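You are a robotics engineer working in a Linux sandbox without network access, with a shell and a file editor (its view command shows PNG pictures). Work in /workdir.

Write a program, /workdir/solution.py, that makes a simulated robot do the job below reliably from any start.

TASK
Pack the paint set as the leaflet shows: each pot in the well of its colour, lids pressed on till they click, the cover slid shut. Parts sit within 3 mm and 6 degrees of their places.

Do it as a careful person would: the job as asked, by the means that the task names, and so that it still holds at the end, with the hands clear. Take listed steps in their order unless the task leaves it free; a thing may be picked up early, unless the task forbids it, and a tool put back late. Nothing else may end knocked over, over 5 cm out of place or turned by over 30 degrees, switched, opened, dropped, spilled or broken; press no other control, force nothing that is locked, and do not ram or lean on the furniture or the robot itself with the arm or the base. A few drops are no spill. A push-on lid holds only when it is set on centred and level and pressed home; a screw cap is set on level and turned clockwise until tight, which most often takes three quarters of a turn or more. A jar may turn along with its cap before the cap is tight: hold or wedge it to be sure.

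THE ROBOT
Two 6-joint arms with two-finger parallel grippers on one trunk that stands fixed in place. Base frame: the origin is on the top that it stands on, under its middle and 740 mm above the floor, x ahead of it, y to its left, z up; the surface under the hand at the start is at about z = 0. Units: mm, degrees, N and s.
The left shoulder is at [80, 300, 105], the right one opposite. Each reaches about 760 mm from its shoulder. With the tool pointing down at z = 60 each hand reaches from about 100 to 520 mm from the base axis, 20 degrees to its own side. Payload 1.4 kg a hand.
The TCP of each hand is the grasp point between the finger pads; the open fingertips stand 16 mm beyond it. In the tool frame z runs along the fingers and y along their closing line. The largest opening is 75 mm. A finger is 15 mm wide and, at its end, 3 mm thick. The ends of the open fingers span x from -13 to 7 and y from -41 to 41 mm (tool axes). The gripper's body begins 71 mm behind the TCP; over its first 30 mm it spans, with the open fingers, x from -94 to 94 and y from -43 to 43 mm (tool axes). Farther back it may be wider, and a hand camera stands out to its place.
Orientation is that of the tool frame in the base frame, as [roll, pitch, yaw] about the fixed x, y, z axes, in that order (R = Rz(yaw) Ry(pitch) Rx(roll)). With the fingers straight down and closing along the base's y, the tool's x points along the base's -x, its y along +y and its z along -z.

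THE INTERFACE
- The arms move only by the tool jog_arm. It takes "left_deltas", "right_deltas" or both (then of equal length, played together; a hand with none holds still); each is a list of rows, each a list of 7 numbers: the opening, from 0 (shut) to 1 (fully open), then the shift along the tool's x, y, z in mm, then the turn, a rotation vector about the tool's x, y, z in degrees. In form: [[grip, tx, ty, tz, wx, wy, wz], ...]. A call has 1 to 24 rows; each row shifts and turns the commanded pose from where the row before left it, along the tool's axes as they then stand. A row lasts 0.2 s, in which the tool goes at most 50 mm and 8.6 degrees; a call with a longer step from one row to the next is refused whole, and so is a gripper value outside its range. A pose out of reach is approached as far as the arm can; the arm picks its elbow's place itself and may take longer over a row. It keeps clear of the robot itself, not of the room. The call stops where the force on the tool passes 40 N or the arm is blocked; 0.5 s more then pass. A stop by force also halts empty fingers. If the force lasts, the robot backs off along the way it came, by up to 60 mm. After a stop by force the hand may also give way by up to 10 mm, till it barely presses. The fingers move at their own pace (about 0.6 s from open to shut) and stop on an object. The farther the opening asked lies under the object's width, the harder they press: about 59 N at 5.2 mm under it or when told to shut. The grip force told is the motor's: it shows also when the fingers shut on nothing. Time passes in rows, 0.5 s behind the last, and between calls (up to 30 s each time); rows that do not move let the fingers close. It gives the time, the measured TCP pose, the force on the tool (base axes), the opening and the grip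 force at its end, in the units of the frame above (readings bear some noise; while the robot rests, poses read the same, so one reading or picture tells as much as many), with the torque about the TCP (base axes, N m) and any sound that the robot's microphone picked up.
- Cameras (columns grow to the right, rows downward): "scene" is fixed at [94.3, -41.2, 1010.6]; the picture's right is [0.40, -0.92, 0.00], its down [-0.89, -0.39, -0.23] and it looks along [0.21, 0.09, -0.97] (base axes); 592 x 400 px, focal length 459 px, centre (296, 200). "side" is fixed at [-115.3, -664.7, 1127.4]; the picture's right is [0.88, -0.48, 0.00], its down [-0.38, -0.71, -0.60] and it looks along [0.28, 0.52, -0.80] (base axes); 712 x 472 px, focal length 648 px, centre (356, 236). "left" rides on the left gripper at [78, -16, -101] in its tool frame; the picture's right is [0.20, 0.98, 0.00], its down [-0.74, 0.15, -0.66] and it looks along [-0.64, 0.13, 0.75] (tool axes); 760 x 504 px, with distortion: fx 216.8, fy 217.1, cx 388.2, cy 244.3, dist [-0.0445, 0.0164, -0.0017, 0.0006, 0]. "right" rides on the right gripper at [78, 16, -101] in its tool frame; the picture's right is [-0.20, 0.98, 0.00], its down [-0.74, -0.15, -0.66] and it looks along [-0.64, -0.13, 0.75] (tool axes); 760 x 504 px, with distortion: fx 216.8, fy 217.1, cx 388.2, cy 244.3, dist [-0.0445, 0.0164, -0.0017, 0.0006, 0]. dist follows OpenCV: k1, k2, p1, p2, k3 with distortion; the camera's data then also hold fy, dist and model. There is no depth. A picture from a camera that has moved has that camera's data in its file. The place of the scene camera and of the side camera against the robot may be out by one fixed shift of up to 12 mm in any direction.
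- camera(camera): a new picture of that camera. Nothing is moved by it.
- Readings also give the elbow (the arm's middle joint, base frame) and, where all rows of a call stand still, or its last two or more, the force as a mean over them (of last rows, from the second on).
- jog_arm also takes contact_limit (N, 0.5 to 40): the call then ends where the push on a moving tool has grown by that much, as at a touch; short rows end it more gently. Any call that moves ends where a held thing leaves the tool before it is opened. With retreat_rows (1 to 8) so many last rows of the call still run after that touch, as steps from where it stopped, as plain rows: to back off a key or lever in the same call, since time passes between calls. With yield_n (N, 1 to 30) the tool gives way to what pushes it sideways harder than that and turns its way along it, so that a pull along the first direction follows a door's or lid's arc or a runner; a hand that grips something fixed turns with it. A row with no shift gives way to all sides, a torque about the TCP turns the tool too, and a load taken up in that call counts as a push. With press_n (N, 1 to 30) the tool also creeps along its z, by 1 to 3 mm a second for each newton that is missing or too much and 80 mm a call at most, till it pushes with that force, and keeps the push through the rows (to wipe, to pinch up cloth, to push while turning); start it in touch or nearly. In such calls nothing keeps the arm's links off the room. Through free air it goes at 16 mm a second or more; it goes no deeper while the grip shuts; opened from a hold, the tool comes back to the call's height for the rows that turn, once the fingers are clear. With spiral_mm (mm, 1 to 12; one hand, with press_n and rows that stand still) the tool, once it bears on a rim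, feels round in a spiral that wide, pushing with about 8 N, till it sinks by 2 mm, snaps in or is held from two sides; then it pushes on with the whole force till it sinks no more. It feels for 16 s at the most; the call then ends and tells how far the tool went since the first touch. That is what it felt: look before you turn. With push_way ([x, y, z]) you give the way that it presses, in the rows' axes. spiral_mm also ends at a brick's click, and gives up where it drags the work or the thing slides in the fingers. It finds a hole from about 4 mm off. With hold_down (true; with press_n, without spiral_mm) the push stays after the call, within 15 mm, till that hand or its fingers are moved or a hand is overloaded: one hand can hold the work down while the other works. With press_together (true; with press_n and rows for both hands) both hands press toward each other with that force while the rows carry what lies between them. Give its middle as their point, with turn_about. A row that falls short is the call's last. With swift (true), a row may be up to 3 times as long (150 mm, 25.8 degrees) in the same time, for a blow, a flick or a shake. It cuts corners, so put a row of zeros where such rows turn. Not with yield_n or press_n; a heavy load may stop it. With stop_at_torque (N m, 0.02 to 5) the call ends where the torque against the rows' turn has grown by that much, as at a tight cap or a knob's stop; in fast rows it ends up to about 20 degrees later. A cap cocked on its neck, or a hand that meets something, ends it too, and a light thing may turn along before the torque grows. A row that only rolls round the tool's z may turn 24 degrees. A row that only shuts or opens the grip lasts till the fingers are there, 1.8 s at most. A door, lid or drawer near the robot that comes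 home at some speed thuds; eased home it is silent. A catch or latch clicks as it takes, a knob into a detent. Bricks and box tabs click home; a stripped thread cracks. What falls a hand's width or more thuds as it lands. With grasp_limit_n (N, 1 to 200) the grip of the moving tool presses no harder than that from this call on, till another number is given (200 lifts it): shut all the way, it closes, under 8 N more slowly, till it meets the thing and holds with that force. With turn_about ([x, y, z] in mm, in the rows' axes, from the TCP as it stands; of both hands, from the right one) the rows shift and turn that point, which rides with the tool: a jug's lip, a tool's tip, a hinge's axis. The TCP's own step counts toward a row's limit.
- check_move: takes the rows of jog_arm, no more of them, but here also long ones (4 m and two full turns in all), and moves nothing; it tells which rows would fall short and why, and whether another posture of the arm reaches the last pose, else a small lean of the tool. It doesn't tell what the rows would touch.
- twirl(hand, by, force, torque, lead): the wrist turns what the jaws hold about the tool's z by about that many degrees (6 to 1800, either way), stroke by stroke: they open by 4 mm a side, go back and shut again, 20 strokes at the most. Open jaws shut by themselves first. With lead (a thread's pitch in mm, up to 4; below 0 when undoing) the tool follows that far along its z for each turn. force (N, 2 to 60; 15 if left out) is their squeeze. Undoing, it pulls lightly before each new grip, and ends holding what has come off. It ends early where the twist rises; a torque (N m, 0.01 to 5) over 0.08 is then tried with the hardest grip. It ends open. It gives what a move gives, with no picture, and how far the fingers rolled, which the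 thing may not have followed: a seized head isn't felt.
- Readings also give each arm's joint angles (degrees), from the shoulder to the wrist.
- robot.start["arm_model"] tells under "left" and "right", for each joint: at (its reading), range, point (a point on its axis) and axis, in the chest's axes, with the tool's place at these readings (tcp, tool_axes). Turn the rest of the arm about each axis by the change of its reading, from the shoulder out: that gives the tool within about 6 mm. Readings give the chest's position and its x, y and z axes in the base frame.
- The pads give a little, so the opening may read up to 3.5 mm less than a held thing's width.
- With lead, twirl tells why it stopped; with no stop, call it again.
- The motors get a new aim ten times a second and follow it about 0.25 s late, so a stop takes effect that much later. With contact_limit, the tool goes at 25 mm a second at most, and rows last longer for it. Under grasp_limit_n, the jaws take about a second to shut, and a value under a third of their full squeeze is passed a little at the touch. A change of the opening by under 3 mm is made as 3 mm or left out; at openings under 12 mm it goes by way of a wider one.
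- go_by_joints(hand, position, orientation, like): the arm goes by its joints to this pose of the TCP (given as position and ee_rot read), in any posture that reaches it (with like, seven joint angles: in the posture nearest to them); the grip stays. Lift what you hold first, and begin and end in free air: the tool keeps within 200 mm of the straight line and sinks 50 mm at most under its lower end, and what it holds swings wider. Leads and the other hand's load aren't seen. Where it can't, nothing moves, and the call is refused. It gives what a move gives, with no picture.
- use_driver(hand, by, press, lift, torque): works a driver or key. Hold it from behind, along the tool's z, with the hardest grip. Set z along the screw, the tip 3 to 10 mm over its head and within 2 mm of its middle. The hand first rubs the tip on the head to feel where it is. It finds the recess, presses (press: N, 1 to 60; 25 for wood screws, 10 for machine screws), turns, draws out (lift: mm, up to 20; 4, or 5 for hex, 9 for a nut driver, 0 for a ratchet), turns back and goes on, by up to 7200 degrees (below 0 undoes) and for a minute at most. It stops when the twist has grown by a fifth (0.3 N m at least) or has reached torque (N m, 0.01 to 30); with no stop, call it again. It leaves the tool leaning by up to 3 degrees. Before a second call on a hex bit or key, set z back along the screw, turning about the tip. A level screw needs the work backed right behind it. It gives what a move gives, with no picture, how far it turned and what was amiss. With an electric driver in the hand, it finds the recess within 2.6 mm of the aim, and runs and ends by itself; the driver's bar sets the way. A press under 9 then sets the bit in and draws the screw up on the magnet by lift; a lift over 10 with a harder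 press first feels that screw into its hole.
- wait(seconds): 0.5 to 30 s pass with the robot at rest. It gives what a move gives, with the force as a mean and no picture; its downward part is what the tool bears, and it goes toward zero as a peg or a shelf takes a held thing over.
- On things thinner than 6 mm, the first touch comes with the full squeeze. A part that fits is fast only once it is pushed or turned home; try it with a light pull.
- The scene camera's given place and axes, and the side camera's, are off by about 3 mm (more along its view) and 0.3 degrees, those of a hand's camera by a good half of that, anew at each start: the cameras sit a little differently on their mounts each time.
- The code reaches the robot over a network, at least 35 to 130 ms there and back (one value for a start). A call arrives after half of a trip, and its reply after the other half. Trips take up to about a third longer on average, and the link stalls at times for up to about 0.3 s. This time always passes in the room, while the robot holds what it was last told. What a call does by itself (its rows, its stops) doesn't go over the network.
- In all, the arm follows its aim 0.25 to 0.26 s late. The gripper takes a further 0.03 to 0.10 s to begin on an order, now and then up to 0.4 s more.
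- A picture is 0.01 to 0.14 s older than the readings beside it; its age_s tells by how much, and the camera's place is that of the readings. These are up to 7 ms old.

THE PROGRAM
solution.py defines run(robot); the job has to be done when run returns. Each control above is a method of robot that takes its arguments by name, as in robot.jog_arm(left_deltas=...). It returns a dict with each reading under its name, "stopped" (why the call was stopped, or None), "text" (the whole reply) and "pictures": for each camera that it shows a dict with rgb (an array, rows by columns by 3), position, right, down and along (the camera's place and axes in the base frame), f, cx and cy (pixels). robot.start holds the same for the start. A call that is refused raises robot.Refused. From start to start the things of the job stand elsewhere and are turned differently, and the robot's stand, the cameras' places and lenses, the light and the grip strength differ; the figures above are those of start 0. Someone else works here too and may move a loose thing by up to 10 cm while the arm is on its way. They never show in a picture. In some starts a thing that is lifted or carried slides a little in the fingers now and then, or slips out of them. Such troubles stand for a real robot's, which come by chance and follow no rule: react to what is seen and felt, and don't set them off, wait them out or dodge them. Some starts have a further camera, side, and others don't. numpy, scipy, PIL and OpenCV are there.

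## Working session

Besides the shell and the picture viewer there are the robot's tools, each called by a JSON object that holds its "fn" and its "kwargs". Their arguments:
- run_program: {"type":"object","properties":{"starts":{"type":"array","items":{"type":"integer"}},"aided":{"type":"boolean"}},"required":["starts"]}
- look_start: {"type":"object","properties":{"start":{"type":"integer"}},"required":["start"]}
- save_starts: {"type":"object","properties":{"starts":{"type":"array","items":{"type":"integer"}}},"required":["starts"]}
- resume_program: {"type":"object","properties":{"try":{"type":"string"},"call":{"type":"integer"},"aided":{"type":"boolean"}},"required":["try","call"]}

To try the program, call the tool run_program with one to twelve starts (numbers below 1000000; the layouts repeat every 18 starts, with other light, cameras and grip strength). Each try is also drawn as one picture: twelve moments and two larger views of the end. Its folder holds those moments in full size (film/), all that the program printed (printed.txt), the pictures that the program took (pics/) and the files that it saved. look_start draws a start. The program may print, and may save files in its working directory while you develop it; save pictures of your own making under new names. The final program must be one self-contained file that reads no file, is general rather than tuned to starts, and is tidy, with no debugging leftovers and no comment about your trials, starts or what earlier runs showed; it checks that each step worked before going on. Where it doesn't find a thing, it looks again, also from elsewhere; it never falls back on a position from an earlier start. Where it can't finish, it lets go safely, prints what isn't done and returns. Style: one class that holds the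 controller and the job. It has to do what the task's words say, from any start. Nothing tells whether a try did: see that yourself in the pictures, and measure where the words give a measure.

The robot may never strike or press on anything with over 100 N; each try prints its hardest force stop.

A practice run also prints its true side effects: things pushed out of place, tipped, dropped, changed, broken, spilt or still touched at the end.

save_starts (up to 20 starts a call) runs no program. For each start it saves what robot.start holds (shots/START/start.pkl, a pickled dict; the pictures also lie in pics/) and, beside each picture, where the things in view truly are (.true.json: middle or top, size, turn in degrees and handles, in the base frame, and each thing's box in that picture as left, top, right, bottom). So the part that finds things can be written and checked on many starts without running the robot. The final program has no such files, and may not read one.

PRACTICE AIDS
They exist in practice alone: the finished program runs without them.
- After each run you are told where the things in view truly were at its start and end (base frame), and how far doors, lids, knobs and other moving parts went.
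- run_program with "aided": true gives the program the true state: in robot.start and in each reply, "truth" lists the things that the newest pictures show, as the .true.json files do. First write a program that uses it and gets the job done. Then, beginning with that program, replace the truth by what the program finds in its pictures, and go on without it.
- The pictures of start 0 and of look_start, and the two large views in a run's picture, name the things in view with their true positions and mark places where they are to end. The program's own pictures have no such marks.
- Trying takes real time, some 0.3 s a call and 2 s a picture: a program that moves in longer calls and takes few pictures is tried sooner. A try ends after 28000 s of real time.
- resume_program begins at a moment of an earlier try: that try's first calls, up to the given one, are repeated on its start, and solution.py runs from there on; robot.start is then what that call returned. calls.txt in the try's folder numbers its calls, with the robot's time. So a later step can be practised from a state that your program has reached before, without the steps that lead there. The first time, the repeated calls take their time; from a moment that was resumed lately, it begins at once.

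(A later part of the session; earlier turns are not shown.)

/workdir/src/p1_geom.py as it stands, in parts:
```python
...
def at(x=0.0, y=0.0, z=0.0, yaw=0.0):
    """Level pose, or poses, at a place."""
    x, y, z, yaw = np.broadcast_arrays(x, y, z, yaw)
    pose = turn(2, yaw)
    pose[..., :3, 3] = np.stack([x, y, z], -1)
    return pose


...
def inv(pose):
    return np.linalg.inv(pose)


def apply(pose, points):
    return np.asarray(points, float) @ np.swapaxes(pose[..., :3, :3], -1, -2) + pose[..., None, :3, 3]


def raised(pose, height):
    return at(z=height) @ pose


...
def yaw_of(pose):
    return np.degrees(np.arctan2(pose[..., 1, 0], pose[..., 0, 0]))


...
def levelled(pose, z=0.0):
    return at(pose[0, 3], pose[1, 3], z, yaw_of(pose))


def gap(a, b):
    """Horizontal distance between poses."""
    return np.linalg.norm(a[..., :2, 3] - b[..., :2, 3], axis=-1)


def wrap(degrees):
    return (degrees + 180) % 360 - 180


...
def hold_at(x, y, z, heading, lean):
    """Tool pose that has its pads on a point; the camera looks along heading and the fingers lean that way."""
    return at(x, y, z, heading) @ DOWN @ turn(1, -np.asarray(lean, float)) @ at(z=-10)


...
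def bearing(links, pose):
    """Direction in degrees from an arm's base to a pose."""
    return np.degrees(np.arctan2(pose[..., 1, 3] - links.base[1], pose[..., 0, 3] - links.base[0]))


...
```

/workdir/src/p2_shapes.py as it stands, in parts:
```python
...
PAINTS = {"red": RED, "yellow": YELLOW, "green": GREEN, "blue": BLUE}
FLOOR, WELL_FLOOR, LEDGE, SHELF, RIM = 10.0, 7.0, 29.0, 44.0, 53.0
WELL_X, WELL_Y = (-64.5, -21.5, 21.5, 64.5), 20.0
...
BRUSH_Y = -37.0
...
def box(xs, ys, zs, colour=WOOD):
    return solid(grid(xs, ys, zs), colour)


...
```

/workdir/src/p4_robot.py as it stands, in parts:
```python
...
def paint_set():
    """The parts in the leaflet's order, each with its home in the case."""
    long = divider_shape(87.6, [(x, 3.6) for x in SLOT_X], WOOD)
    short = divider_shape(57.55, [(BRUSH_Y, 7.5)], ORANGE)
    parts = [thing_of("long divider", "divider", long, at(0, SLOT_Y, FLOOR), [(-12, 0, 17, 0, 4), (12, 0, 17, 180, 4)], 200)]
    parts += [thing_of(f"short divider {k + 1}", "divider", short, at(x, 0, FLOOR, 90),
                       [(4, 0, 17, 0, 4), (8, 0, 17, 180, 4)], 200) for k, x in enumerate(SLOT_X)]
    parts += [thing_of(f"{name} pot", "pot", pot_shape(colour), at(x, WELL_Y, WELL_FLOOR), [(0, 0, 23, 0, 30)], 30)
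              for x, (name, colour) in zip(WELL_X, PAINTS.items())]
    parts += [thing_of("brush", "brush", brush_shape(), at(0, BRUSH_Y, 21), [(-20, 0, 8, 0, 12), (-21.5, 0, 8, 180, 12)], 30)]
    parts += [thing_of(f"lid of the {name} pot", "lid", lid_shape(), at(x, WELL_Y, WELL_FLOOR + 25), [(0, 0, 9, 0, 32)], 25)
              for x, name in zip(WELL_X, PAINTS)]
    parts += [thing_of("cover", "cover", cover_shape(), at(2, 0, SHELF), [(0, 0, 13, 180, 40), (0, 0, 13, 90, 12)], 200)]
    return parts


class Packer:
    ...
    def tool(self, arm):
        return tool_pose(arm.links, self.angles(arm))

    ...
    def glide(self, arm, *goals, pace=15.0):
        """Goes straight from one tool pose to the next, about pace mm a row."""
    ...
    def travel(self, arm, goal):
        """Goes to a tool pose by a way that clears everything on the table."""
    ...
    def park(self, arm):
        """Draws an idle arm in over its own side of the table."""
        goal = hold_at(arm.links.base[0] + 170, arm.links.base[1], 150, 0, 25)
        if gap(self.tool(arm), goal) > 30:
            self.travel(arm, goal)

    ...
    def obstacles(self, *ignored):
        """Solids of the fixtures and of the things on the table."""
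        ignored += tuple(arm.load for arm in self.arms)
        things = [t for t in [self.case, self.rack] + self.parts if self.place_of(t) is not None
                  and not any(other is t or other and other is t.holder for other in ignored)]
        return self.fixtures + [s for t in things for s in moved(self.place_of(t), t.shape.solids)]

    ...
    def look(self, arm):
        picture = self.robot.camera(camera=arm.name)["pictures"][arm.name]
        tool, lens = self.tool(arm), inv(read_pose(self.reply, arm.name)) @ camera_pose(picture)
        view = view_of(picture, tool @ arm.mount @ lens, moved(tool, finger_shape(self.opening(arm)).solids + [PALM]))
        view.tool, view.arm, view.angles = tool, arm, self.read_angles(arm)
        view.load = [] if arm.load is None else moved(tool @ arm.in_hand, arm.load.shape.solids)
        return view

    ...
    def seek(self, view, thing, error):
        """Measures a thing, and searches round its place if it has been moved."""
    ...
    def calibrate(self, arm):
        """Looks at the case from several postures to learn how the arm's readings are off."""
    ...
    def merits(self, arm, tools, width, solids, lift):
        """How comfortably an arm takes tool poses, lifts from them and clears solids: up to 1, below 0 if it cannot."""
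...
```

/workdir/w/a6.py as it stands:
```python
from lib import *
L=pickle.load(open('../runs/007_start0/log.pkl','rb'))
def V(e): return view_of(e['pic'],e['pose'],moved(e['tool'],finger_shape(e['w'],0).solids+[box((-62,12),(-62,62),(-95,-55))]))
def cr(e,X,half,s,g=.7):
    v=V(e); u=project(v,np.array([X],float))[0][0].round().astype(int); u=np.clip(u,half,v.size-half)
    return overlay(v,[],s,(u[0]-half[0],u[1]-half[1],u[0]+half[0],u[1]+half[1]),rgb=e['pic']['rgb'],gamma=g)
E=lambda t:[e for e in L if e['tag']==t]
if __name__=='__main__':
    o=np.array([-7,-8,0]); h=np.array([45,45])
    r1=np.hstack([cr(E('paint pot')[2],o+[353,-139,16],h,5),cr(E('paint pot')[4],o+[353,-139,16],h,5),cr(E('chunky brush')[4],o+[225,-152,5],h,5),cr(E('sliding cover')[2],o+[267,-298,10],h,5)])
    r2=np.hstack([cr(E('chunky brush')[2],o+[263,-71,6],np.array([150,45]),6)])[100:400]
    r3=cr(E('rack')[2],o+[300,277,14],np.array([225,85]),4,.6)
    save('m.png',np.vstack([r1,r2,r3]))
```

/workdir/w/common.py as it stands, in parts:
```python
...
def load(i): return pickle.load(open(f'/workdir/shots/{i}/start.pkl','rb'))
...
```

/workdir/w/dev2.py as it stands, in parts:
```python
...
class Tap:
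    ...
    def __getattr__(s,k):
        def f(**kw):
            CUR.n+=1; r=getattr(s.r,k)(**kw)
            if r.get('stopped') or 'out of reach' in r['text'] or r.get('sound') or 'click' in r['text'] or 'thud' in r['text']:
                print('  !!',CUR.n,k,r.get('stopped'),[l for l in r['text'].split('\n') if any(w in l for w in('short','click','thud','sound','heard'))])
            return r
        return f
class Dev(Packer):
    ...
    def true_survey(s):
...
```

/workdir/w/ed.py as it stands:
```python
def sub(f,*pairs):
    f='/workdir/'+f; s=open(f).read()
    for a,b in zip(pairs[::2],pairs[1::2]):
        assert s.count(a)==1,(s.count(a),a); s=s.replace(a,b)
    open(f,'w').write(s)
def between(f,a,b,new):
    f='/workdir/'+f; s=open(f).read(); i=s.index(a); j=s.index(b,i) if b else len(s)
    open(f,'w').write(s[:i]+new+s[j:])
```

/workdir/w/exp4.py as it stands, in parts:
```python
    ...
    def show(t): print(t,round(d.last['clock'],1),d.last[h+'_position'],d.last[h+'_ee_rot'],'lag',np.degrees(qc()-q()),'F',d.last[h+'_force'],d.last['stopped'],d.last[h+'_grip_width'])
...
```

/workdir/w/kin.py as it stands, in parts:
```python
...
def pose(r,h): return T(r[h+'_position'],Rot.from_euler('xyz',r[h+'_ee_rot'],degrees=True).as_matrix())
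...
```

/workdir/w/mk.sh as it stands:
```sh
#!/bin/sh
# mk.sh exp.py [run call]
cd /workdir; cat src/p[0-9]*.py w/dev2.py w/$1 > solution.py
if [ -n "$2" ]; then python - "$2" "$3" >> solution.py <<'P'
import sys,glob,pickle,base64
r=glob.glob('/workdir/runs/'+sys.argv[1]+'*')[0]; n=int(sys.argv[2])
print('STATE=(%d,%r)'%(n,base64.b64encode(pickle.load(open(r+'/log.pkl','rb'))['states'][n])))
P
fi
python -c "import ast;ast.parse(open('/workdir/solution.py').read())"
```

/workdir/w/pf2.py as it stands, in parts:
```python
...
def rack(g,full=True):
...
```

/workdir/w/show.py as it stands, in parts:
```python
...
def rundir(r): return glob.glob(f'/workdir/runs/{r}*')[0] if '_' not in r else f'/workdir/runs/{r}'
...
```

```bash
cd /workdir/w; cut -c1-170 ../runs/013_start0/printed.txt | grep -v "spot rack\|^# " | head -90; python show.py 013 203,221,234,236,241 1.45
```

```text
== short divider 1 left lean 6.0 home yaw 90.0
  68 load 48 0.89 [ 0.6  0.3  0.7 -0.1 -0.  -0. ] slid 1 [ 0.7  0.2  1.4 -0.  -0.5 -0.1] w 3.0
  70 watch [ -0.8  -2.3  56.   -0.6   0.2 -19.7] | load 48 0.9 [ 0.9 -0.2  0.4 -0.4 -0.2  0. ] slid 1 [ 1.6 -0.2  1.1 -0.1 -1.5 -0.2]
  72 watch [-0.4  1.8 25.2  0.5  0.1 -0.1] | load 34 1.0 [ 0.2  0.4  0.7 -0.  -0.  -0.1] slid 1 [ 0.8  0.3  1.4 -0.  -1.2 -0.2]
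  read [1.6, -1.0, 8.2] [-0.8  0.4 18.6 -0.   0.3  0. ]
   wig 4 [2.5, -2.4, 5.6] [-0.2  0.1 17.7 -0.8 -0.2  0.1]
   wig 6 [3.2, -2.4, 5.4] [-0.   0.5 17.6 -0.5 -0.4  0.2]
   wig 9 [3.9, -2.3, 0.5] [ 1.5  0.7 11.   0.1 -0.1 -0.1]
  home [2.0, -0.9, 7.0] [ 0.3 -0.  -0.7  0.1  0.2  0. ]
  78 watch [-0.5  0.1 -0.1  0.1  0.2  0.4] | load 21 1.0 [ 0.1  0.3  0.5 -0.  -0.  -0.1] slid -1 [ 0.3  0.1  1.9 -0.  -1.3 -0.1]
  RESULT 54 0.96 [ 0.  -0.3  0.8 -0.2 -1.  -0.2]
== short divider 2 left lean 6.0 home yaw 90.0
  90 load 50 0.93 [ 1.1  0.2  0.7 -0.1 -0.  -0.1] slid 2 [ 1.2  0.2  1.2 -0.  -0.4 -0.2] w 3.0
  92 watch [  1.5   1.7  55.6  -0.4  -0.1 -19.3] | load 50 0.88 [ 1.   0.2  0.5 -0.3 -0.1 -0. ] slid 1 [ 1.6  0.2  0.9 -0.1 -1.2 -0.2]
  94 watch [-0.3  2.  24.2  0.8  0.2 -0.4] | load 36 0.96 [ 0.7  0.3  0.5 -0.   0.  -0.2] slid 2 [ 1.   0.3  1.3 -0.  -0.9 -0.3]
  read [2.6, -2.2, 7.8] [ 0.5  1.2 17.8  0.1 -0.   0.1]
   wig 4 [1.5, -1.4, 0.2] [ 0.4  1.  10.7 -0.1  0.3 -0.1]
  home [1.3, -1.6, 5.6] [-0.7  0.2 -1.5  0.1  0.4  0.1]
  98 watch [ 0.5  0.6 -0.7  0.1  0.4  0.1] | load 22 0.97 [ 0.6  0.5  0.6 -0.   0.  -0.1] slid 1 [ 0.7  0.3  2.1 -0.  -1.2 -0.1]
  RESULT 52 1.0 [ 0.5  0.1  0.3 -0.4 -0.6 -0.1]
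== short divider 3 left lean 6.0 home yaw 90.0
  110 load 50 0.89 [ 0.3  0.   0.7 -0.1 -0.  -0.1] slid 2 [ 0.4 -0.1  1.4 -0.1 -0.5 -0.1] w 3.0
  112 watch [  0.9   1.7  54.   -0.1  -0.1 -19.6] | load 50 0.91 [ 0.6  0.1  0.5 -0.3 -0.1 -0. ] slid 0 [ 1.   0.1  1.  -0.  -1.1 -0.2]
  114 watch [-0.2  1.5 23.3  0.9  0.1  0.2] | load 34 0.98 [ 0.4  0.5  0.6 -0.  -0.  -0. ] slid 1 [ 1.4  0.5  1.3 -0.  -2.  -0.2]
  read [2.6, -2.7, 6.3] [ 0.7  0.4 17.3  0.3  0.1 -0.2]
   wig 4 [3.7, -2.9, -0.1] [ 0.7 -0.4 11.4 -0.2  0.   0. ]
  home [0.3, -0.8, 4.9] [ 0.5 -0.1 -2.1  0.   0.1  0.1]
  118 watch [ 1.1  0.3 -1.4 -0.   0.1  0.2] | load 22 1.0 [ 0.3  0.4  0.6  0.  -0.   0. ] slid 2 [ 0.9  0.3  1.9 -0.  -1.8 -0.1]
  RESULT 58 0.96 [ 0.7 -0.2  0.7 -0.4 -0.9 -0. ]
== red pot right lean 30.0 home yaw 180.0
  125 spot red pot OK 127 0.92 [-7.2  3.1 -7.4 -0.4  0.5 -0. ] z -7.4
  127 spot red pot OK 126 0.87 [ 0.8  0.2  1.1 -0.1 -0.7  0. ] z -6.3
  131 load 78 0.89 [-1.2  0.1  1.7 -0.1  0.3  0. ] slid 6 [-1.7  0.2  1.8 -0.   0.5  0. ] w 28.7
  133 spot case OK 535 0.92 [-1.  -4.8 -1.6 -0.6 -0.7  0.2] z -1.9
  133 watch [-1.8 -1.8 60.3 -0.3 -0.9  0. ] | load 79 0.86 [-0.1  0.8  1.1  0.3  0.   0.1] slid 1 [-0.3  0.8  1.2  0.3  0.1  0.1]
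  135 watch [ 0.1  0.6  7.6 -0.1 -0.1 -0.1] | load 56 0.93 [ 0.2  0.6  1.4  0.  -0.2  0. ] slid 5 [-0.2  0.6  1.6  0.1 -0.3  0. ]
  read [0.6, 0.7, 5.1] [ 1.8 -1.7  1.  -0.5 -0.7  0.1]
  137 watch [ 2.2 -1.2  1.4 -0.6 -0.4  0.2] | load 57 0.88 [ 0.1  0.4  1.4  0.  -0.1  0. ] slid 2 [-1.2  0.5  1.8  0.1  0.1  0. ]
  RESULT 102 0.9 [ 2.7 -0.6 -4.6 -0.6 -1.8  0. ]
== yellow pot left lean 12.0 home yaw 0.0
  144 spot yellow pot OK 126 0.87 [ -3.5  -5.5 -10.    1.    0.6  -0. ] z -10.0
  146 spot yellow pot OK 126 0.85 [-0.2 -0.6  2.9  0.1 -0.3  0. ] z -7.1
  150 load 83 0.89 [-0.6  0.7  0.8 -0.1  0.   0. ] slid 1 [-0.9  0.6  1.2 -0.1 -0.1  0. ] w 28.7
  152 spot case OK 763 0.87 [ 4.5  3.   1.1  0.2  0.5 -0.5] z -0.4
  152 watch [-3.5 -2.3 54.6 -0.1 -0.1  0.3] | load 80 0.89 [ 0.5  0.6  0.9 -0.1  0.2  0. ] slid 3 [ 0.5  0.6  0.7 -0.1  0.5  0. ]
  154 watch [-0.6  1.2  6.6 -0.1 -0.2  0. ] | load 65 0.8 [ 0.4  0.6  1.4  0.2 -0.2  0. ] slid 3 [ 2.2  0.6  0.4  0.  -1.2  0. ]
  read [0.8, -0.7, 7.0] [-0.7  0.9  0.9 -0.1  0.1  0. ]
  156 watch [-0.8  0.6  1.6 -0.5 -0.  -0. ] | load 59 0.75 [ 0.4  0.5  1.7 -0.2 -0.3 -0. ] slid 6 [-0.4  0.2  2.7 -0.5 -0.5 -0. ]
  158 watch [ 2.4  1.2 -4.6  0.3  0.  -0.6] | load 57 0.88 [ 1.   0.6  1.4  0.1 -0.2  0. ] slid -0 [-5.1  0.2  5.5 -0.1  2.  -0. ]
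  RESULT 103 0.72 [ 1.1  1.1 -5.   0.8  0.6 -0. ]
== green pot right lean 24.0 home yaw 180.0
  165 spot green pot OK 126 0.88 [-7.4  1.4 -5.5 -0.8  0.2  0. ] z -5.5
  167 spot green pot OK 126 0.87 [ 0.6  0.5  0.9  0.1 -0.5 -0. ] z -4.6
  171 load 81 0.94 [-0.1 -0.1  1.   0.1  0.2  0. ] slid 2 [-0.3 -0.1  1.   0.1  0.3  0. ] w 28.6
  173 spot case OK 758 0.91 [-3.2 -4.2 -1.1  0.2 -0.3  0.3] z -1.6
  173 watch [-2.9 -3.  58.8  0.4 -0.4  0.1] | load 79 0.89 [0.7 1.  1.1 0.5 0.  0.1] slid 2 [0.7 1.  1.1 0.5 0.  0.1]
  175 watch [-1.2  1.3  8.8  0.1 -0.2 -0.2] | load 58 0.93 [ 0.2  0.7  1.2  0.3 -0.1  0.1] slid 2 [-0.5  0.7  1.5  0.2  0.1  0.1]
  read [-0.5, -0.9, 4.0] [-1.1  2.2  0.9  0.4  0.1  0.1]
  177 watch [-0.9  2.5  1.6  0.2 -0.1 -0. ] | load 54 0.96 [ 0.3  0.7  1.5  0.1 -0.3  0. ] slid 5 [-0.1  0.8  1.8  0.1 -0.4  0. ]
  179 watch [ 3.4 -0.4 -4.1 -0.4 -0.5 -0. ] | load 55 0.82 [ 0.2  0.9  1.2  0.1 -0.3  0. ] slid 6 [ 1.   0.8  1.2  0.  -1.3  0. ]
  RESULT 103 0.87 [ 3.2 -0.4 -5.5 -0.9 -1.2 -0. ]
== blue pot left lean 12.0 home yaw 0.0
  186 spot blue pot OK 127 0.8 [ 7.4 -6.9 -0.6 -0.4 -0.8 -0. ] z -0.6
  188 spot blue pot OK 126 0.78 [ 0.  -1.   1.4 -0.7 -0.3  0. ] z 0.8
  192 load 77 0.86 [ 0.1  0.6  1.3  0.3 -0.1  0. ] slid 4 [-0.2  0.5  1.6  0.3 -0.2  0. ] w 28.7
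  194 spot case OK 725 0.78 [ 3.   3.8  0.1 -0.2  0.2 -0.2] z -1.1
  194 watch [-3.4 -1.4 57.8  0.6  0.3  0.3] | load 79 0.86 [-0.2  0.9  1.6  0.7  0.3  0.1] slid 5 [-0.5  0.8  1.9  0.8  0.3  0.1]
  196 watch [-3.8  1.3 11.5 -0.1 -0.3 -0.1] | load 61 0.95 [-2.9  0.1  4.6  0.3 -0.1  0. ] slid 16 [-2.9  0.1  4.6  0.3 -0.1  0. ]
  read [4.7, -4.0, 9.8] [-2.5  0.7  3.4  0.2  0.2  0.5]
  198 watch [-3.8  1.8  3.7  0.3  0.2  0.7] | load 55 0.95 [-0.1  0.1  0.1  0.1  0.   0. ] slid 0 [-0.6 -0.   0.5  0.1  0.2  0. ]
  200 spot case OK 646 0.75 [ 3.5  4.7  0.3 -0.1  0.  -0.3] z -1.2
  200 watch [-0.9 -0.4 -0.4  0.5 -1.3  0.3] | load 57 0.86 [-0.1 -0.2  0.4 -0.1  0.  -0. ] slid -1 [-1.5 -0.3  1.4 -0.   0.6 -0. ]
  RESULT 103 0.87 [ 1.7  0.3 -5.5  1.   0.6  0. ]
== brush left lean 6.0 home yaw 0.0
  206 spot brush OK 117 0.9 [-9.7 -1.1  3.3  0.   1.1  0.1] z 3.3
  208 spot brush OK 118 0.88 [-2.1 -1.4 -0.4  0.  -0.1 -0.3] z 2.9
  212 load 52 0.88 [ 0.2 -0.2 -0.6 -0.   0.2 -0.7] slid 3 [ 0.   0.1 -2.1  0.   1.5 -0.5] w 11.0
  214 watch [ 0.5  2.9 44.1 -0.3  0.3  1.3] | load 51 0.86 [1.8 0.7 0.8 0.1 0.  0.5] slid 9 [ 1.7  0.6  1.6  0.1 -0.3  0.4]
  216 watch [-5.2  0.3  3.2 -0.3  0.3 -0.6] | load 53 0.84 [-1.2  0.1 -0.2  0.  -0.  -0.2] slid -2 [-2.7 -0.1  0.6 -0.  -1.2 -0.4]
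  read [0.4, 1.5, 7.1] [-4.7  0.3  2.5  0.1  0.6  0.1]
  218 watch [-1.9  0.3  2.8  0.3  0.9  0.1] | load 49 0.91 [ 1.7 -0.1  0.3 -0.   0.2 -0.2] slid 9 [-1.9  0.1 -0.5  0.   0.3 -0.1]
  RESULT 86 0.91 [-1.2  0.3  3.1 -0.  -0.1 -0.1]
== lid of the red pot left lean 12.0 home yaw 0.0
  224 spot lid of the red pot OK 73 0.87 [-6.5 -2.6 -4.   0.2  0.1  0. ] z -4.0
  226 spot lid of the red pot OK 73 0.96 [-0.  -3.3 -0.2  0.1 -0.1 -0. ] z -4.2
  230 load 41 1.0 [-0.1 -0.1  0.4  0.   0.3  0. ] slid 1 [-0.7 -0.2  0.9  0.   0.9  0. ] w 31.4
  232 watch [ 0.5  1.5 34.3  0.4 -0.2  0.2] | load 42 0.88 [0.9 0.3 1.1 0.  0.2 0. ] slid 3 [0.3 0.2 1.6 0.  1.  0. ]
  234 watch [ 0.7  0.7 11.2  0.1 -0.3 -0.3] | load 43 0.93 [ 1.1  0.4  1.4  0.3 -0.   0. ] slid 3 [ 1.   0.4  1.5  0.2 -0.   0. ]
  read [1.3, -0.3, 7.6] [ 0.1  0.5 -1.1  0.2 -0.   0.1]
  236 watch [ 0.1 -0.  -0.9 -0.2 -0.2  0.1] | load 20 0.95 [ 1.3  0.3  1.4 -0.  -0.1  0. ] slid 4 [ 1.7  0.3  1.   0.  -1.   0. ]Traceback (most recent call last):
  File "/workdir/w/show.py", line 18, in <module>
    p=picof(run,n); im=overlay(view_of(p,camera_pose(p)),[],s,box_,rgb=p['rgb'],gamma=.8)
  File "/workdir/w/show.py", line 6, in picof
    return pic(fs[ns.index(n)][:-4])
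                  ~~~~~~~~^^^
ValueError: 203 is not in list
```

View /workdir/w/m.png

```text
The path /workdir/w/m.png does not exist. Please provide a valid path.
```

```bash
cd /workdir/w; grep -n '!!' ../runs/013_start0/printed.txt; head -3 ../runs/013_start0/calls.txt; tail -12 ../runs/013_start0/calls.txt; ls ../runs/013_start0/pics | head -4;  ls ../runs/013_start0/pics | tail -3; python - <<'E'
import pickle
M=pickle.load(open('../runs/013_start0/log.pkl','rb'))['moves']
for m in M[-5:]: print(m['n'],[k for k in m['r'] if 'left' not in k and 'right' not in k]); 
print(M[-2]['r']['text'])
E
```

```text
1 1.1 s jog_arm
2 1.1 s camera
3 2.2 s jog_arm
230 342.4 s camera
231 346.3 s jog_arm
232 346.4 s camera
233 348.1 s jog_arm
234 348.2 s camera
235 350.2 s jog_arm
236 350.3 s camera
237 351.6 s jog_arm
238 352.8 s jog_arm
239 354.0 s jog_arm
240 355.2 s jog_arm
241 355.2 s camera
076_left.json
076_left.png
078_left.json
078_left.png
274_left.png
280_left.json
280_left.png
235 ['stopped', 'text', 'clock', 'chest position', 'chest axes']
237 ['stopped', 'text', 'clock', 'chest position', 'chest axes']
238 ['stopped', 'text', 'clock', 'chest position', 'chest axes', 'heard']
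239 ['stopped', 'text', 'clock', 'chest position', 'chest axes']
240 ['stopped', 'text', 'clock', 'chest position', 'chest axes']
clock: 354.0
left_position: [341.2, 139.3, 37.9]
left_ee_rot: [178.0, 13.8, 92.1]
left_force: [-7.6, 2.2, 19.5]
left_wrist_torque: [-0.01, 0.12, 0.0]
left_grip_width: 31.8
left_gripper_force: 25.5
left_joint angles: [30.8, 10.9, 0.0, 111.7, 48.1, 79.6, -56.1]
left_elbow: [119.9, 264.2, 363.8]
right_position: [233.3, -300.9, 163.6]
right_ee_rot: [-179.9, 27.0, -179.1]
right_force: [-0.9, 0.6, 0.1]
right_wrist_torque: [0.05, -0.02, 0.04]
right_grip_width: 36.6
right_gripper_force: 0.0
right_joint angles: [-0.4, -36.1, 0.0, 121.5, 67.7, 89.5, -1.2]
right_elbow: [-76.0, -299.0, 318.0]
left joints allow a turn about the tool's z of: [60.0, -180.0]
chest position: [0.0, 0.1, 105.1]
chest axes: [[1.0, 0.0, 0.0002], [0.0, 1.0, 0.0001], [-0.0002, -0.0001, 1.0]]
```

```bash
cd /workdir/w; python - <<'E'
import pickle
M=pickle.load(open('../runs/013_start0/log.pkl','rb'))['moves']
for m in M:
    if 'heard' in m['r']: print(m['n'],m['r']['heard'],[l for l in m['r']['text'].split('\n') if 'heard' in l])
from ed import *
sub('w/dev2.py',"""if r.get('stopped') or 'out of reach' in r['text'] or r.get('sound') or 'click' in r['text'] or 'thud' in r['text']:
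                print('  !!',CUR.n,k,r.get('stopped'),[l for l in r['text'].split('\\n') if any(w in l for w in('short','click','thud','sound','heard'))])""",
"""if r.get('stopped') or 'out of reach' in r['text'] or r.get('heard'):
                print('  !!',CUR.n,k,r.get('stopped'),r.get('heard'),[l for l in r['text'].split('\\n') if 'out of reach' in l])""")
sub('w/show.py',"return pic(fs[ns.index(n)][:-4])","return pic(fs[ns.index(n)-len(ns)][:-4])")
E
grep -n "202\|203" ../runs/013_start0/calls.txt | head -3; python show.py 013 204,222,234,236,241 1.45
```

```text
238 snap ['heard: snap']
134:134 203.1 s jog_arm
135:135 203.1 s camera
202:202 304.5 s jog_arm
```

View /workdir/w/m.png

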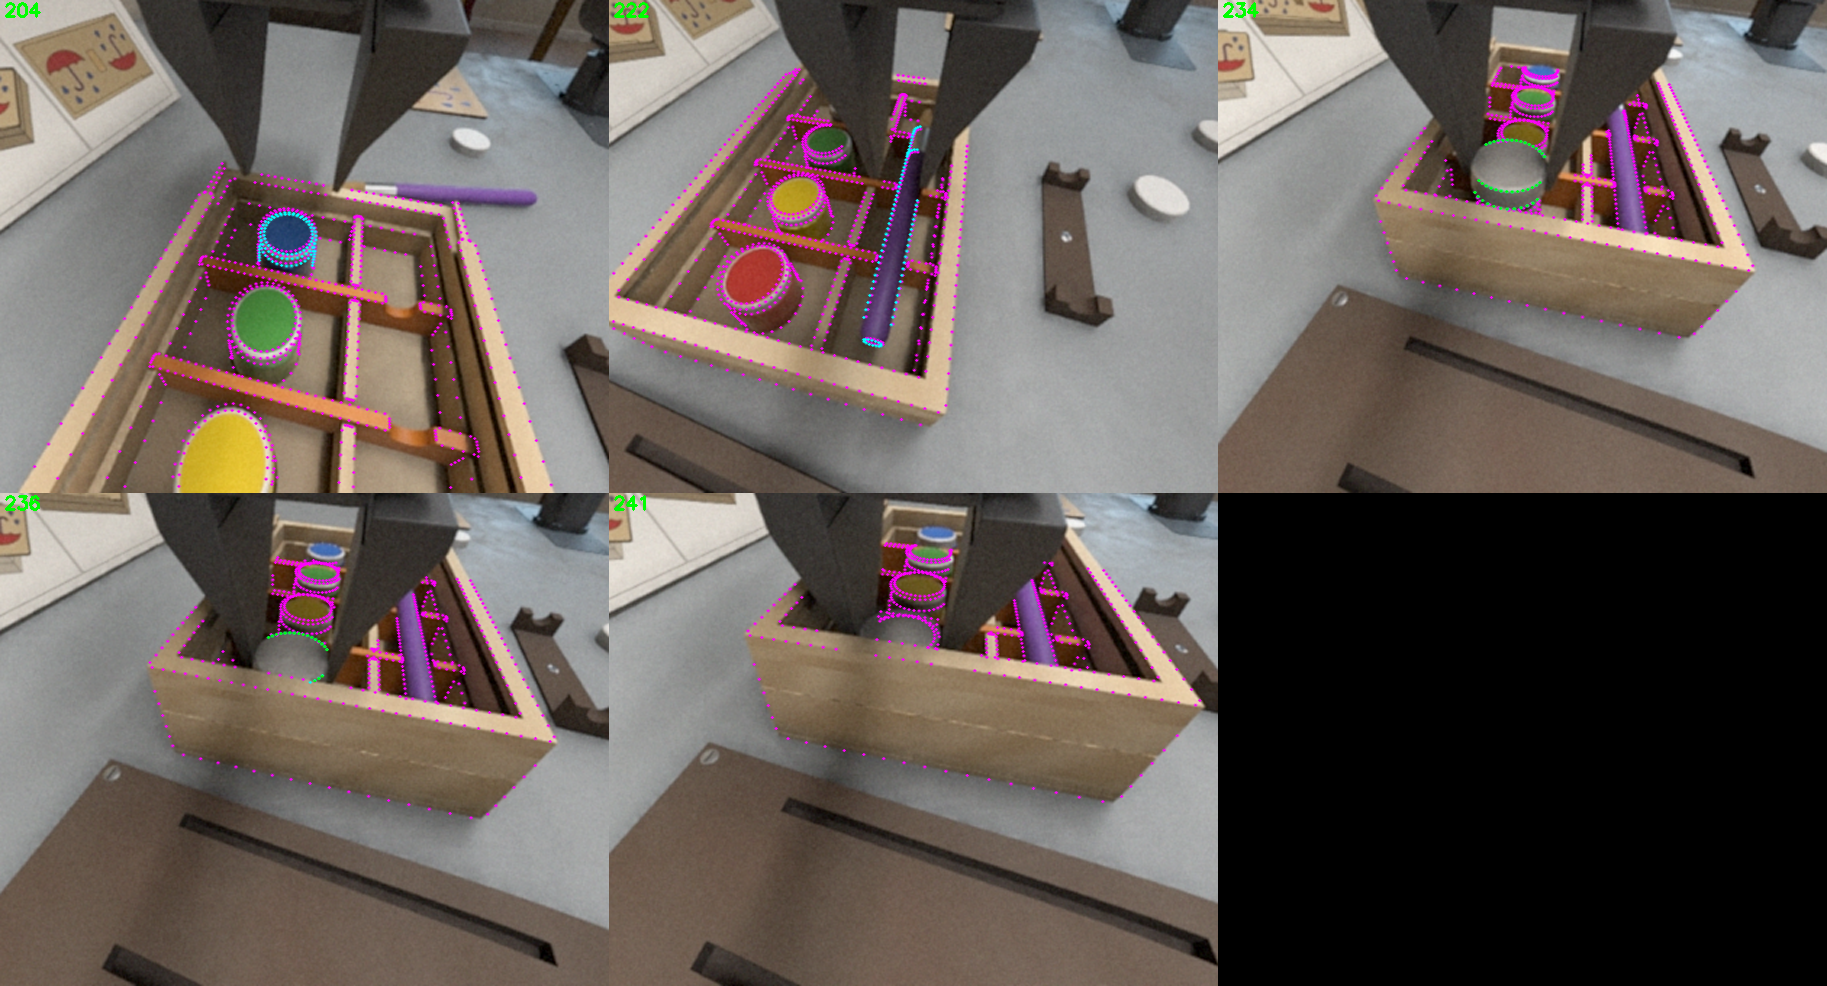

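```bash
cd /workdir/w; cat pf.py pf2.py; python show.py 013 127,146,167,188,226,208 3.2 "(280,150,480,330)"
```

```text
from a6 import *
def all_edges(view,shape,pose):
    eye=apply(inv(pose),[view.eye])[0]
    points,along,radius=shape.edges[:,:3],shape.edges[:,3:6],shape.edges[:,6:]
    across=np.cross(along,eye-points); distance=np.linalg.norm(across,axis=1,keepdims=True)+1e-9
    across,share=across/distance,np.clip(radius/distance,-1,1)
    points=points+radius*(across*np.sqrt(1-share**2)+np.cross(across,along)*share)
    return points,along,eye
def ln(a,b,n):
    a=np.array(a,float);b=np.array(b,float); return np.array([[*(a+(b-a)*(k+.5)/n),*(b-a)/np.linalg.norm(b-a),0] for k in range(n)])
def fl(r,a,b,n): e=ln((0,0,a),(0,0,b),n); return np.vstack([e+np.eye(7)[6]*s*r for s in(-1,1)])
def parfit(make,P,views,priors,sig,free,Rs=(3,2.5,2,1.5,1.5),blk=None):
    P=dict(P); poses=list(priors); sig=np.array(sig,float)
    poses=[fit_edges(v,make(Record(**P)),p,np.diag(sig**2)*.5).pose for v,p in zip(views,poses)]
    for R in Rs:
        S=make(Record(**P)); obs=[]
        for v,p in zip(views,poses):
            X,D,eye=all_edges(v,S,p); W=apply(p,X); ok=~hidden(eye,X,S.solids)&(labels_at(v,W)!=UNSEEN)
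            off=np.arange(-2*R-1,2*R+2)/2; c,_=edge_profiles(v,p,X,D,off)
            l,m,r=c[:,:-2],c[:,1:-1],c[:,2:]; pk=(m>=l)&(m>r)&(m>4); col=(pk*np.minimum(m,25)*np.exp(-off[1:-1]**2/(R*R))).argmax(1); i=np.arange(len(X))
            a,b,cc=l[i,col],m[i,col],r[i,col]; miss=off[1:-1][col]+np.clip(.25*(a-cc)/np.minimum(a-2*b+cc,-1e-6),-.5,.5)
            u=project(v,W)[0]; t=project(v,apply(p,X+.2*D))[0]-u; t/=np.linalg.norm(t,axis=1,keepdims=True)+1e-9; n=t[:,::-1]*(-1,1)
            obs.append((ok&pk[i,col],u+miss[:,None]*n,n))
        def f(x):
            Q=dict(P); Q.update(zip(free,x)); S=make(Record(**Q),False); out=[]
            for k,(v,p0,(ok,q,n)) in enumerate(zip(views,priors,obs)):
                d=x[len(free)+6*k:][:6]; p=p0@motion(d)
                out+=[((project(v,apply(p,all_edges(v,S,p)[0]))[0]-q)*n).sum(1)[ok],d/np.maximum(sig,1e-3)*.4]
            return np.concatenate(out+[(x[:len(free)]-[P[k] for k in free])*.1])
        x0=np.r_[[P[k] for k in free],np.concatenate([six_of(inv(a)@b) for a,b in zip(priors,poses)])]
        r=least_squares(f,x0,loss='cauchy',f_scale=max(.3,R/5),max_nfev=5); P.update(zip(free,r.x))
        poses=[p0@motion(r.x[len(free)+6*k:][:6]) for k,p0 in enumerate(priors)]
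    print({k:round(float(P[k]),2) for k in free},'med',np.median(np.abs(r.fun)).round(2)); print(np.array([six_of(p)[:3] for p in poses]).T)
    return make(Record(**P)),poses
def mk(solids,edges,col,full): return shape_of(solids(),edges,col,360) if full else Record(edges=np.vstack(edges))
if __name__=='__main__':
    o=np.array([-7,-8,0]); ims=[]
    def pot(g,full=True): return mk(lambda:[drum(15,0,g.zs,GREEN),drum(g.rn,g.zs,g.zn,WHITE),drum(g.rp,g.zn,g.zp,GREEN)],[ring(g.rb,0),ring(g.rn,g.zs),ring(g.rn2,g.zn),ring(g.rp,g.zp),fl(g.r,2,22,8)],GREEN,full)
    vs=[V(e) for e in E('paint pot')]; pr=[fit_colours(v,pot_shape(GREEN),at(346,-147),spread_of(6,6,4,0,0,0))[0] for v in vs]
    S,ps=parfit(pot,dict(r=15,rb=14.8,zs=25,rn=14,rn2=14,zn=31,rp=12.7,zp=32),vs,pr,(3,3,6,.6,.6,0),['rb','zs','rn','rn2','zn','rp','zp'])
    ims+=[overlay(v,[(S,p)],3,120,gamma=.7) for v,p in zip(vs,ps)][-5:]
    def lid(g,full=True): return mk(lambda:[drum(16,0,g.zc,WHITE),drum(g.rt,g.zc,g.zt,WHITE)],[ring(g.rb,0),ring(g.r,g.zc),ring(g.rt,g.zt),fl(g.r,1,9,4)],WHITE,full)
    vs=[V(e) for e in E('pot lid')[::2]+E('pot lid')[3:4]+E('chunky brush')[::4]+E('paint pot')[2:4]]; pr=[fit_edges(v,lid_shape(),at(212,-159,-4),spread_of(3,3,3,.5,.5,0)).pose for v in vs]
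    S,ps=parfit(lid,dict(r=16,rb=16,zc=9.8,rt=14.8,zt=11),vs,pr,(3,3,6,.6,.6,0),['rb','zc','rt','zt'])
    ims+=[overlay(v,[(S,p)],3,120,gamma=.7) for v,p in zip(vs,ps)][-5:]
    ly=at(z=6)@turn(1,90)
    def brush(g,full=True): return mk(lambda:moved(ly,[drum(6,g.e+4,g.f,PURPLE),drum(5.6,g.f,g.b,OTHER),drum(5.5,g.b,76,WOOD,2)]),[moved_edges(ly,e) for e in(fl(g.r,-68,28,24),ring(6,g.f,16),ring(5.7,g.b,16),fl(g.rf,34,50,5))]+[ln((g.e,-1,6),(g.e,1,6),3),ln((76,-1,6),(76,1,6),3)],PURPLE,full)
    vs=[V(e) for e in E('chunky brush')[:4]+E('paint pot')[:1]]; pr=[fit_colours(v,brush_shape(),at(256,-79,0,15),spread_of(6,6,4,0,0,2))[0] for v in vs]
    S,ps=parfit(brush,dict(r=6,f=30,b=53,rf=5.7,e=-76),vs,pr,(4,3,6,.6,.6,1),['r','f','b','rf'])
    ims+=[overlay(v,[(S,p)],1.5,240,gamma=.7) for v,p in zip(vs,ps)]
    def cover(g,full=True): return mk(lambda:[box((-93,93),(-61,61),(0,g.t)),box((-g.hx,g.hx),(-g.hy,g.hy),(g.t,g.h))],[ln((x*a,y*b,z),(-x*b,y*a,z),n) for a,b in((1,1),(-1,1),(-1,-1),(1,-1)) for x,y,z,n in((g.x,g.y,g.t,30),(g.x,g.y,0,30),(g.hx,g.hy,g.h,8),(g.hx,g.hy,g.t,8))],WOOD,full)
    vs=[V(e) for e in E('sliding cover')+E('pot lid')[4:]]; pr=[fit_colours(v,cover_shape(),at(260,-306,0,-83),spread_of(6,6,4,0,0,2))[0] for v in vs]
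    S,ps=parfit(cover,dict(x=93,y=61,t=4,hx=6,hy=20,h=20),vs,pr,(4,4,6,.6,.6,1),['y','t','hx','hy','h'])
    ims+=[overlay(v,[(S,p)],1,360,gamma=.7) for v,p in zip(vs,ps)][:5]
    montage(ims,'m.png',5,1,False)
    v=vs[2];p=ps[2]; g=grid(np.arange(61,-61,-.5),np.arange(-93,93,.5),[4])[:,[1,0,2]]; u=project(v,apply(p,g))[0].reshape(244,372,2).astype(np.float32)
    cv=[];
    for v,p in zip(vs[:4:3],ps[:4:3]): u=project(v,apply(p,g))[0].reshape(244,372,2).astype(np.float32); cv.append(cv2.remap(v.rgb,u,None,1).astype(np.uint8))
    im=cv2.imread('m.png')[...,::-1]; row=np.zeros((244,im.shape[1],3),np.uint8); row[:,:372]=cv[0]; row[:,400:772]=cv[1]; row[:,800:1172]=cv[0][::-1,::-1]; save('m.png',np.vstack([im,row]))
from pf import *
def rack(g,full=True):
    e=[ln((g.x0,g.y0,g.h),(g.x1,g.y0,g.h),30),ln((g.x0,g.y1,g.h),(g.x1,g.y1,g.h),30),ln((g.x0,g.y0,g.h),(g.x0,g.y1,g.h),30),ln((g.x1,g.y0,g.h),(g.x1,g.y1,g.h),30)]
    for y in(-35,-70,-105):
        for a,b,n in((-g.hs,g.n0,5),(g.n1,g.hs,24)):
            e+=[ln((a,y+s*g.t,25),(b,y+s*g.t,25),n) for s in(-1,1)]+[ln((x,y-1.3,25),(x,y+1.3,25),3) for x in(a,b)]
        e+=[ln((-56,y+s*g.t,g.h),(56,y+s*g.t,g.h),16) for s in(-1,1)]+[ln((u*g.hs,y+s*g.t,14),(u*g.hs,y+s*g.t,24),4) for s in(-1,1) for u in(-1,1)]
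    for a,b in((-g.hl,-43-g.w),(-43+g.w,-g.w),(g.w,43-g.w),(43+g.w,g.hl)):
        e+=[ln((a,s*g.t,25),(b,s*g.t,25),10) for s in(-1,1)]+[ln((x,-1.3,25),(x,1.3,25),3) for x in(a,b)]
    return mk(lambda:[box((g.x0,g.x1),(g.y0,g.y1),(0,g.h),BROWN),box((-87.5,87.5),(-2,2),(g.h,25))]+[box((-57.5,57.5),(y-2,y+2),(g.h,25),ORANGE) for y in(-35,-70,-105)],e,BROWN,full)
P=dict(x0=-97,x1=97,y0=-117,y1=12,h=12,t=2,hs=57.5,hl=87.5,n0=-46,n1=-30,w=4)
vs=[V(e) for e in E('rack')]; S=rack(Record(**P)); pr=[fit_edges(v,S,at(298,303,0,-1),spread_of(5,5,3,.5,.5,1)).pose for v in vs]
S,ps=parfit(rack,P,vs,pr,(4,4,3,.6,.6,1),list(P),Rs=(7,5,3,2.5,2,1.5))
ims=[overlay(vs[k],[(S,ps[k])],2,(130,0,580,300),gamma=.6) for k in(0,5)]
# side elevations
def elev(v,p,y,x0,x1,s=7):
    g=grid(np.arange(28,8,-1/s),np.arange(x0,x1,1/s),[y])[:,[1,2,0]]; u=project(v,apply(p,g))[0].reshape(20*s,-1,2).astype(np.float32); im=(255*(cv2.remap(v.rgb,u,None,2).clip(0,255)/255)**.6).astype(np.uint8)
    for x in range(x0,x1,5): im[:8+6*(x%10==0),(x-x0)*s]=255
    for z in range(10,28,5): im[(28-z)*s,:10]=255
    return im
e=np.vstack([np.hstack([elev(vs[2],ps[2],-33,-65,0),elev(vs[3],ps[3],2,-55,10)])]); e=np.pad(e,((0,0),(0,1800-e.shape[1]),(0,0)))
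save('m.png',np.vstack([np.hstack(ims),e,np.pad(crop('../runs/003_start0/pics/014_left.png',(0,300,200,440),6),((0,0),(0,600),(0,0)))]))
```

View /workdir/w/m.png

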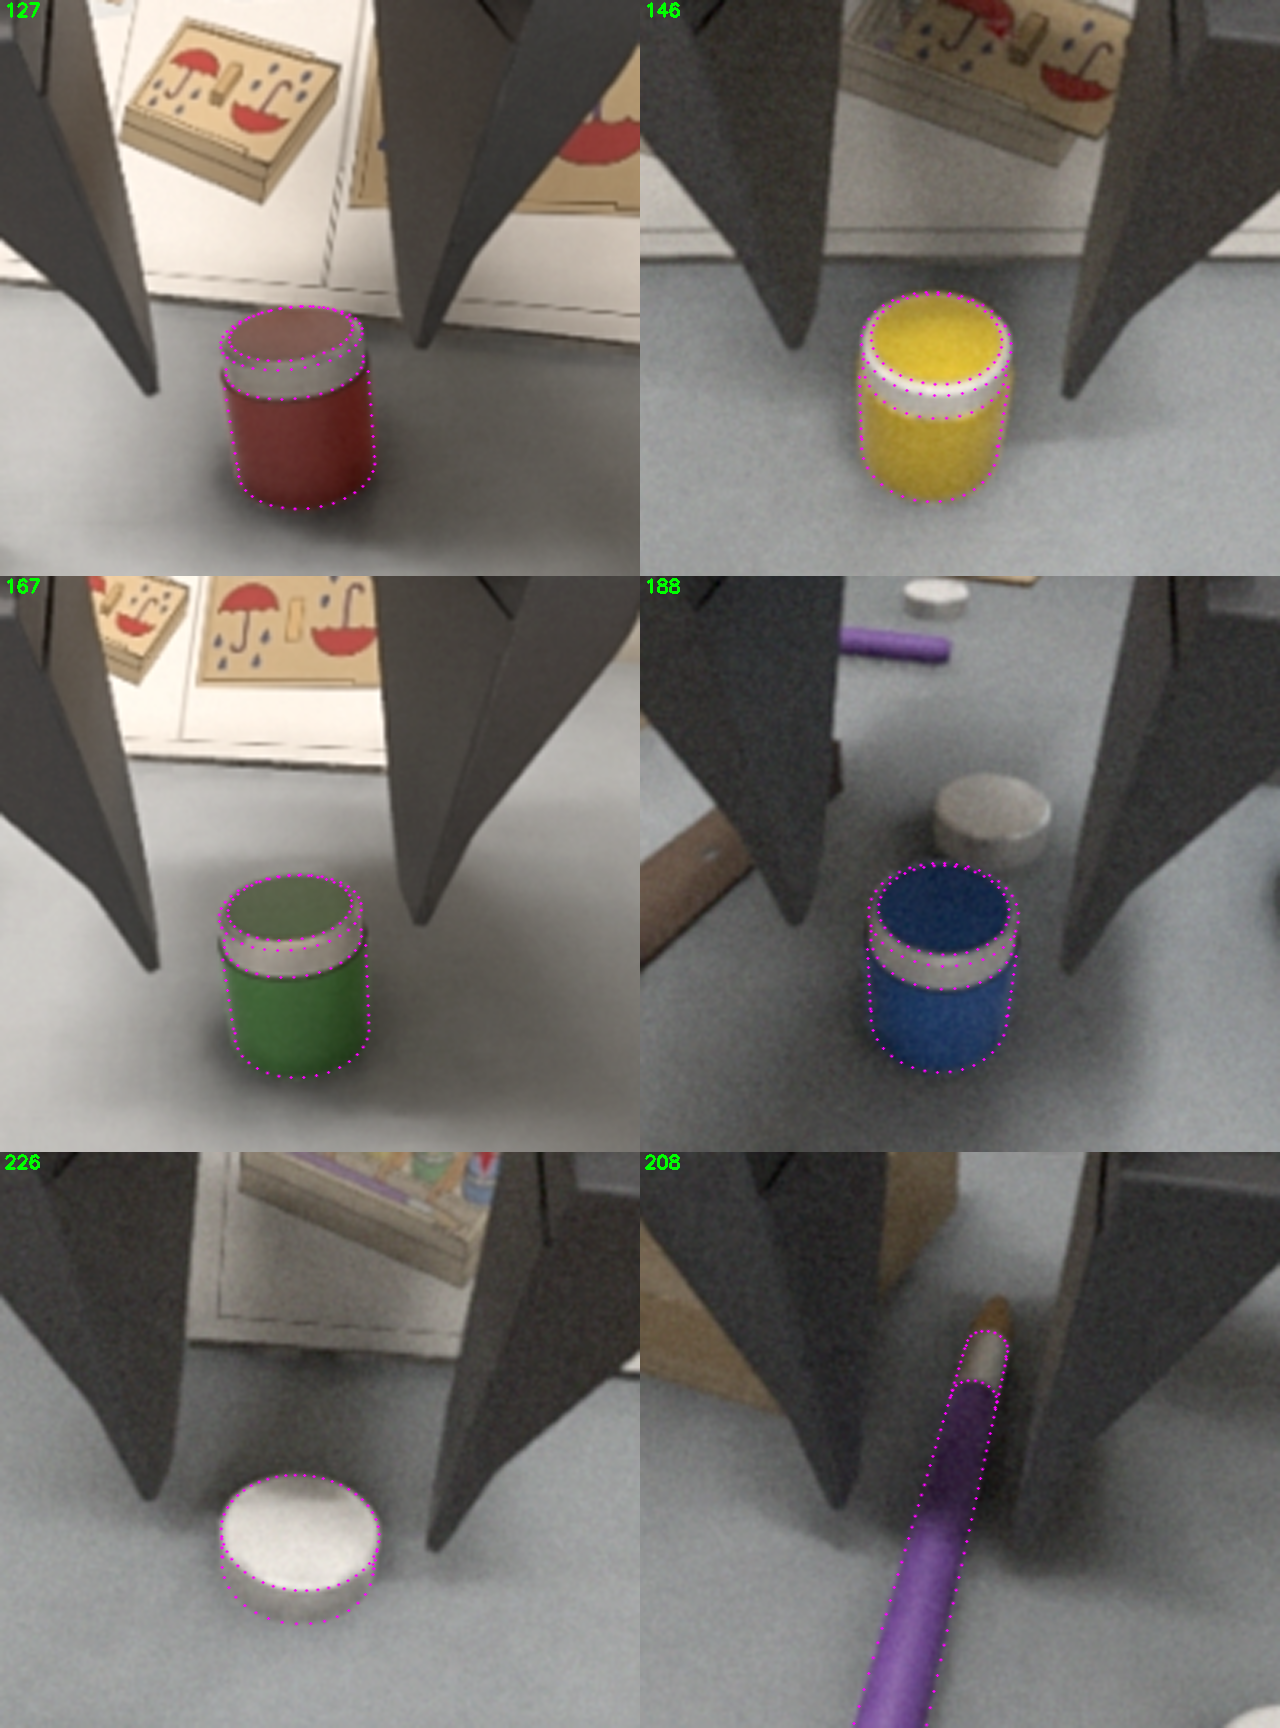

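```bash
cd /workdir/w; cat > b1.py <<'E'
from show import *
run=rundir('013'); L=pickle.load(open(run+'/log.pkl','rb'))['log']
T={125:(446,-49),127:(446,-49),144:(462,154),146:(462,154),165:(353,-139),167:(353,-139),186:(113,81),188:(113,81),206:(263,-71),208:(263,-71),224:(448,254),226:(448,254)}
for e in L:
    if e['n'] in T:
        p=e['fit'].pose; t=np.r_[T[e['n']],0.]; eye=e['pose'][:3,3]; h=e['shape'].high[2]*.6
        c=p[:3,3]+(0,0,h); t=t+(0,0,h); ray=(t-eye)/np.linalg.norm(t-eye); d=c-t
        on=eye+(c-eye)*(h-eye[2])/(c[2]-eye[2])
        print(e['n'],'err',d,'along %.1f (%.1f%%)'%(d@ray,100*d@ray/np.linalg.norm(t-eye)),'perp',d-ray*(d@ray),'on table',(on-t)[:2])
E
python b1.py
```

```text
125 err [-7.63 -1.58 -7.38] along -0.0 (-0.0%) perp [-7.6  -1.56 -7.41] on table [-13.35  -4.72]
127 err [-7.12 -0.92 -6.27] along -3.3 (-2.2%) perp [-4.42  0.42 -7.74] on table [-17.02  -6.05]
144 err [ -5.    -4.15 -10.04] along 6.2 (3.3%) perp [-8.25 -3.71 -4.77] on table [-10.53  -3.11]
146 err [-5.42 -4.74 -7.1 ] along 1.2 (0.9%) perp [-6.31 -4.67 -6.27] on table [-12.07  -3.82]
165 err [-7.13 -2.53 -5.5 ] along -0.8 (-0.4%) perp [-6.65 -2.33 -6.1 ] on table [-11.11  -4.15]
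167 err [-6.83 -1.76 -4.62] along -3.5 (-2.3%) perp [-4.06 -0.68 -6.48] on table [-13.    -4.21]
186 err [-4.89 -8.84 -0.57] along 3.8 (2.0%) perp [-5.65 -6.99  2.67] on table [-5.01 -8.48]
188 err [-5.85 -9.06  0.83] along 3.1 (2.2%) perp [-6.79 -7.2   3.09] on table [-5.55 -9.82]
206 err [-9.08 -3.6   3.3 ] along -8.1 (-4.1%) perp [-4.97 -1.9  -3.49] on table [-7.22 -2.83]
208 err [-10.75  -5.53   2.92] along -10.5 (-6.3%) perp [-4.02 -2.59 -4.61] on table [-8.35 -4.5 ]
224 err [-6.91 -1.17 -4.01] along -0.1 (-0.1%) perp [-6.83 -1.18 -4.13] on table [-9.12 -1.01]
226 err [-7.59 -4.37 -4.23] along -2.5 (-1.7%) perp [-5.78 -4.41 -5.96] on table [-11.54  -4.1 ]
```

```bash
cd /workdir/w; python - <<'E'
from ed import *
sub('src/p2_shapes.py',"FLOOR, WELL_FLOOR, LEDGE, SHELF, RIM = 10.0, 7.0,","FLOOR, WELL_FLOOR, LEDGE, SHELF, RIM = 10.0, 4.0,")
sub('src/p4_robot.py',"at(0, BRUSH_Y, 21)","at(0, BRUSH_Y, 23)")
E
cat > exp11.py <<'E'
def main(s):
    s.true_survey(); rnd=np.random.default_rng(int(s.case.pose[0,3])); cover=s.parts[13]
    s.fixtures+=[box((480,700),(-900,600),(0,300)),box((-200,700),(-1500,s.rack.pose[1,3]-750),(0,170)),box((-200,700),(s.rack.pose[1,3]+130,1500),(0,100))]
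    for arm in s.arms:
        if np.linalg.norm(s.case.pose[:2,3]-arm.links.base)>640: continue
        try: s.calibrate(arm)
        except RuntimeError as e: print(e); s.park(arm); continue
        print(arm.name,arm.offsets,len(s.sightings)); G=[]
        while len(G)<30:
            lean=rnd.choice([0,0,8,16,24,34]); g=at(*arm.links.base,0,bearing(arm.links,s.case.pose)+rnd.uniform(-50,50))@hold_at(rnd.uniform(170,540),0,rnd.choice([25,70,70,110]),rnd.uniform(-100,100),lean)
            eye=g@at(78,0,-101); c=apply(inv(eye),[s.case.pose[:3,3]+(0,0,30)])[0]
            if np.linalg.norm(c)>300 or (c@(-.64,0,.75))/np.linalg.norm(c)<.72: continue
            if s.merits(arm,g[None],75,s.obstacles(),30)[0]<.8: continue
            r=np.linalg.norm(g[:2,3]-arm.links.base)
            if r<360 and rnd.random()<.6: continue
            G.append(g)
        arm.width=40
        while G:
            t=s.tool(arm); g=G.pop(int(np.argmin([gap(t,g)+2*abs(wrap(yaw_of(t)-yaw_of(g))) for g in G])))
            try:
                if s.tool(arm)[2,3]<70: s.glide(arm,raised(s.tool(arm),55))
                s.travel(arm,raised(g,55*(g[2,3]<65)))
                if g[2,3]<65: s.glide(arm,g)
            except RuntimeError as e: print(e); continue
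            v=s.look(arm); s.case.pose=levelled(s.case.pose); s.seek(v,s.case,10)
        s.glide(arm,raised(s.tool(arm),30)); s.park(arm)
    print(len(s.sightings))
E
./mk.sh exp11.py
```

```text
(no output)
```

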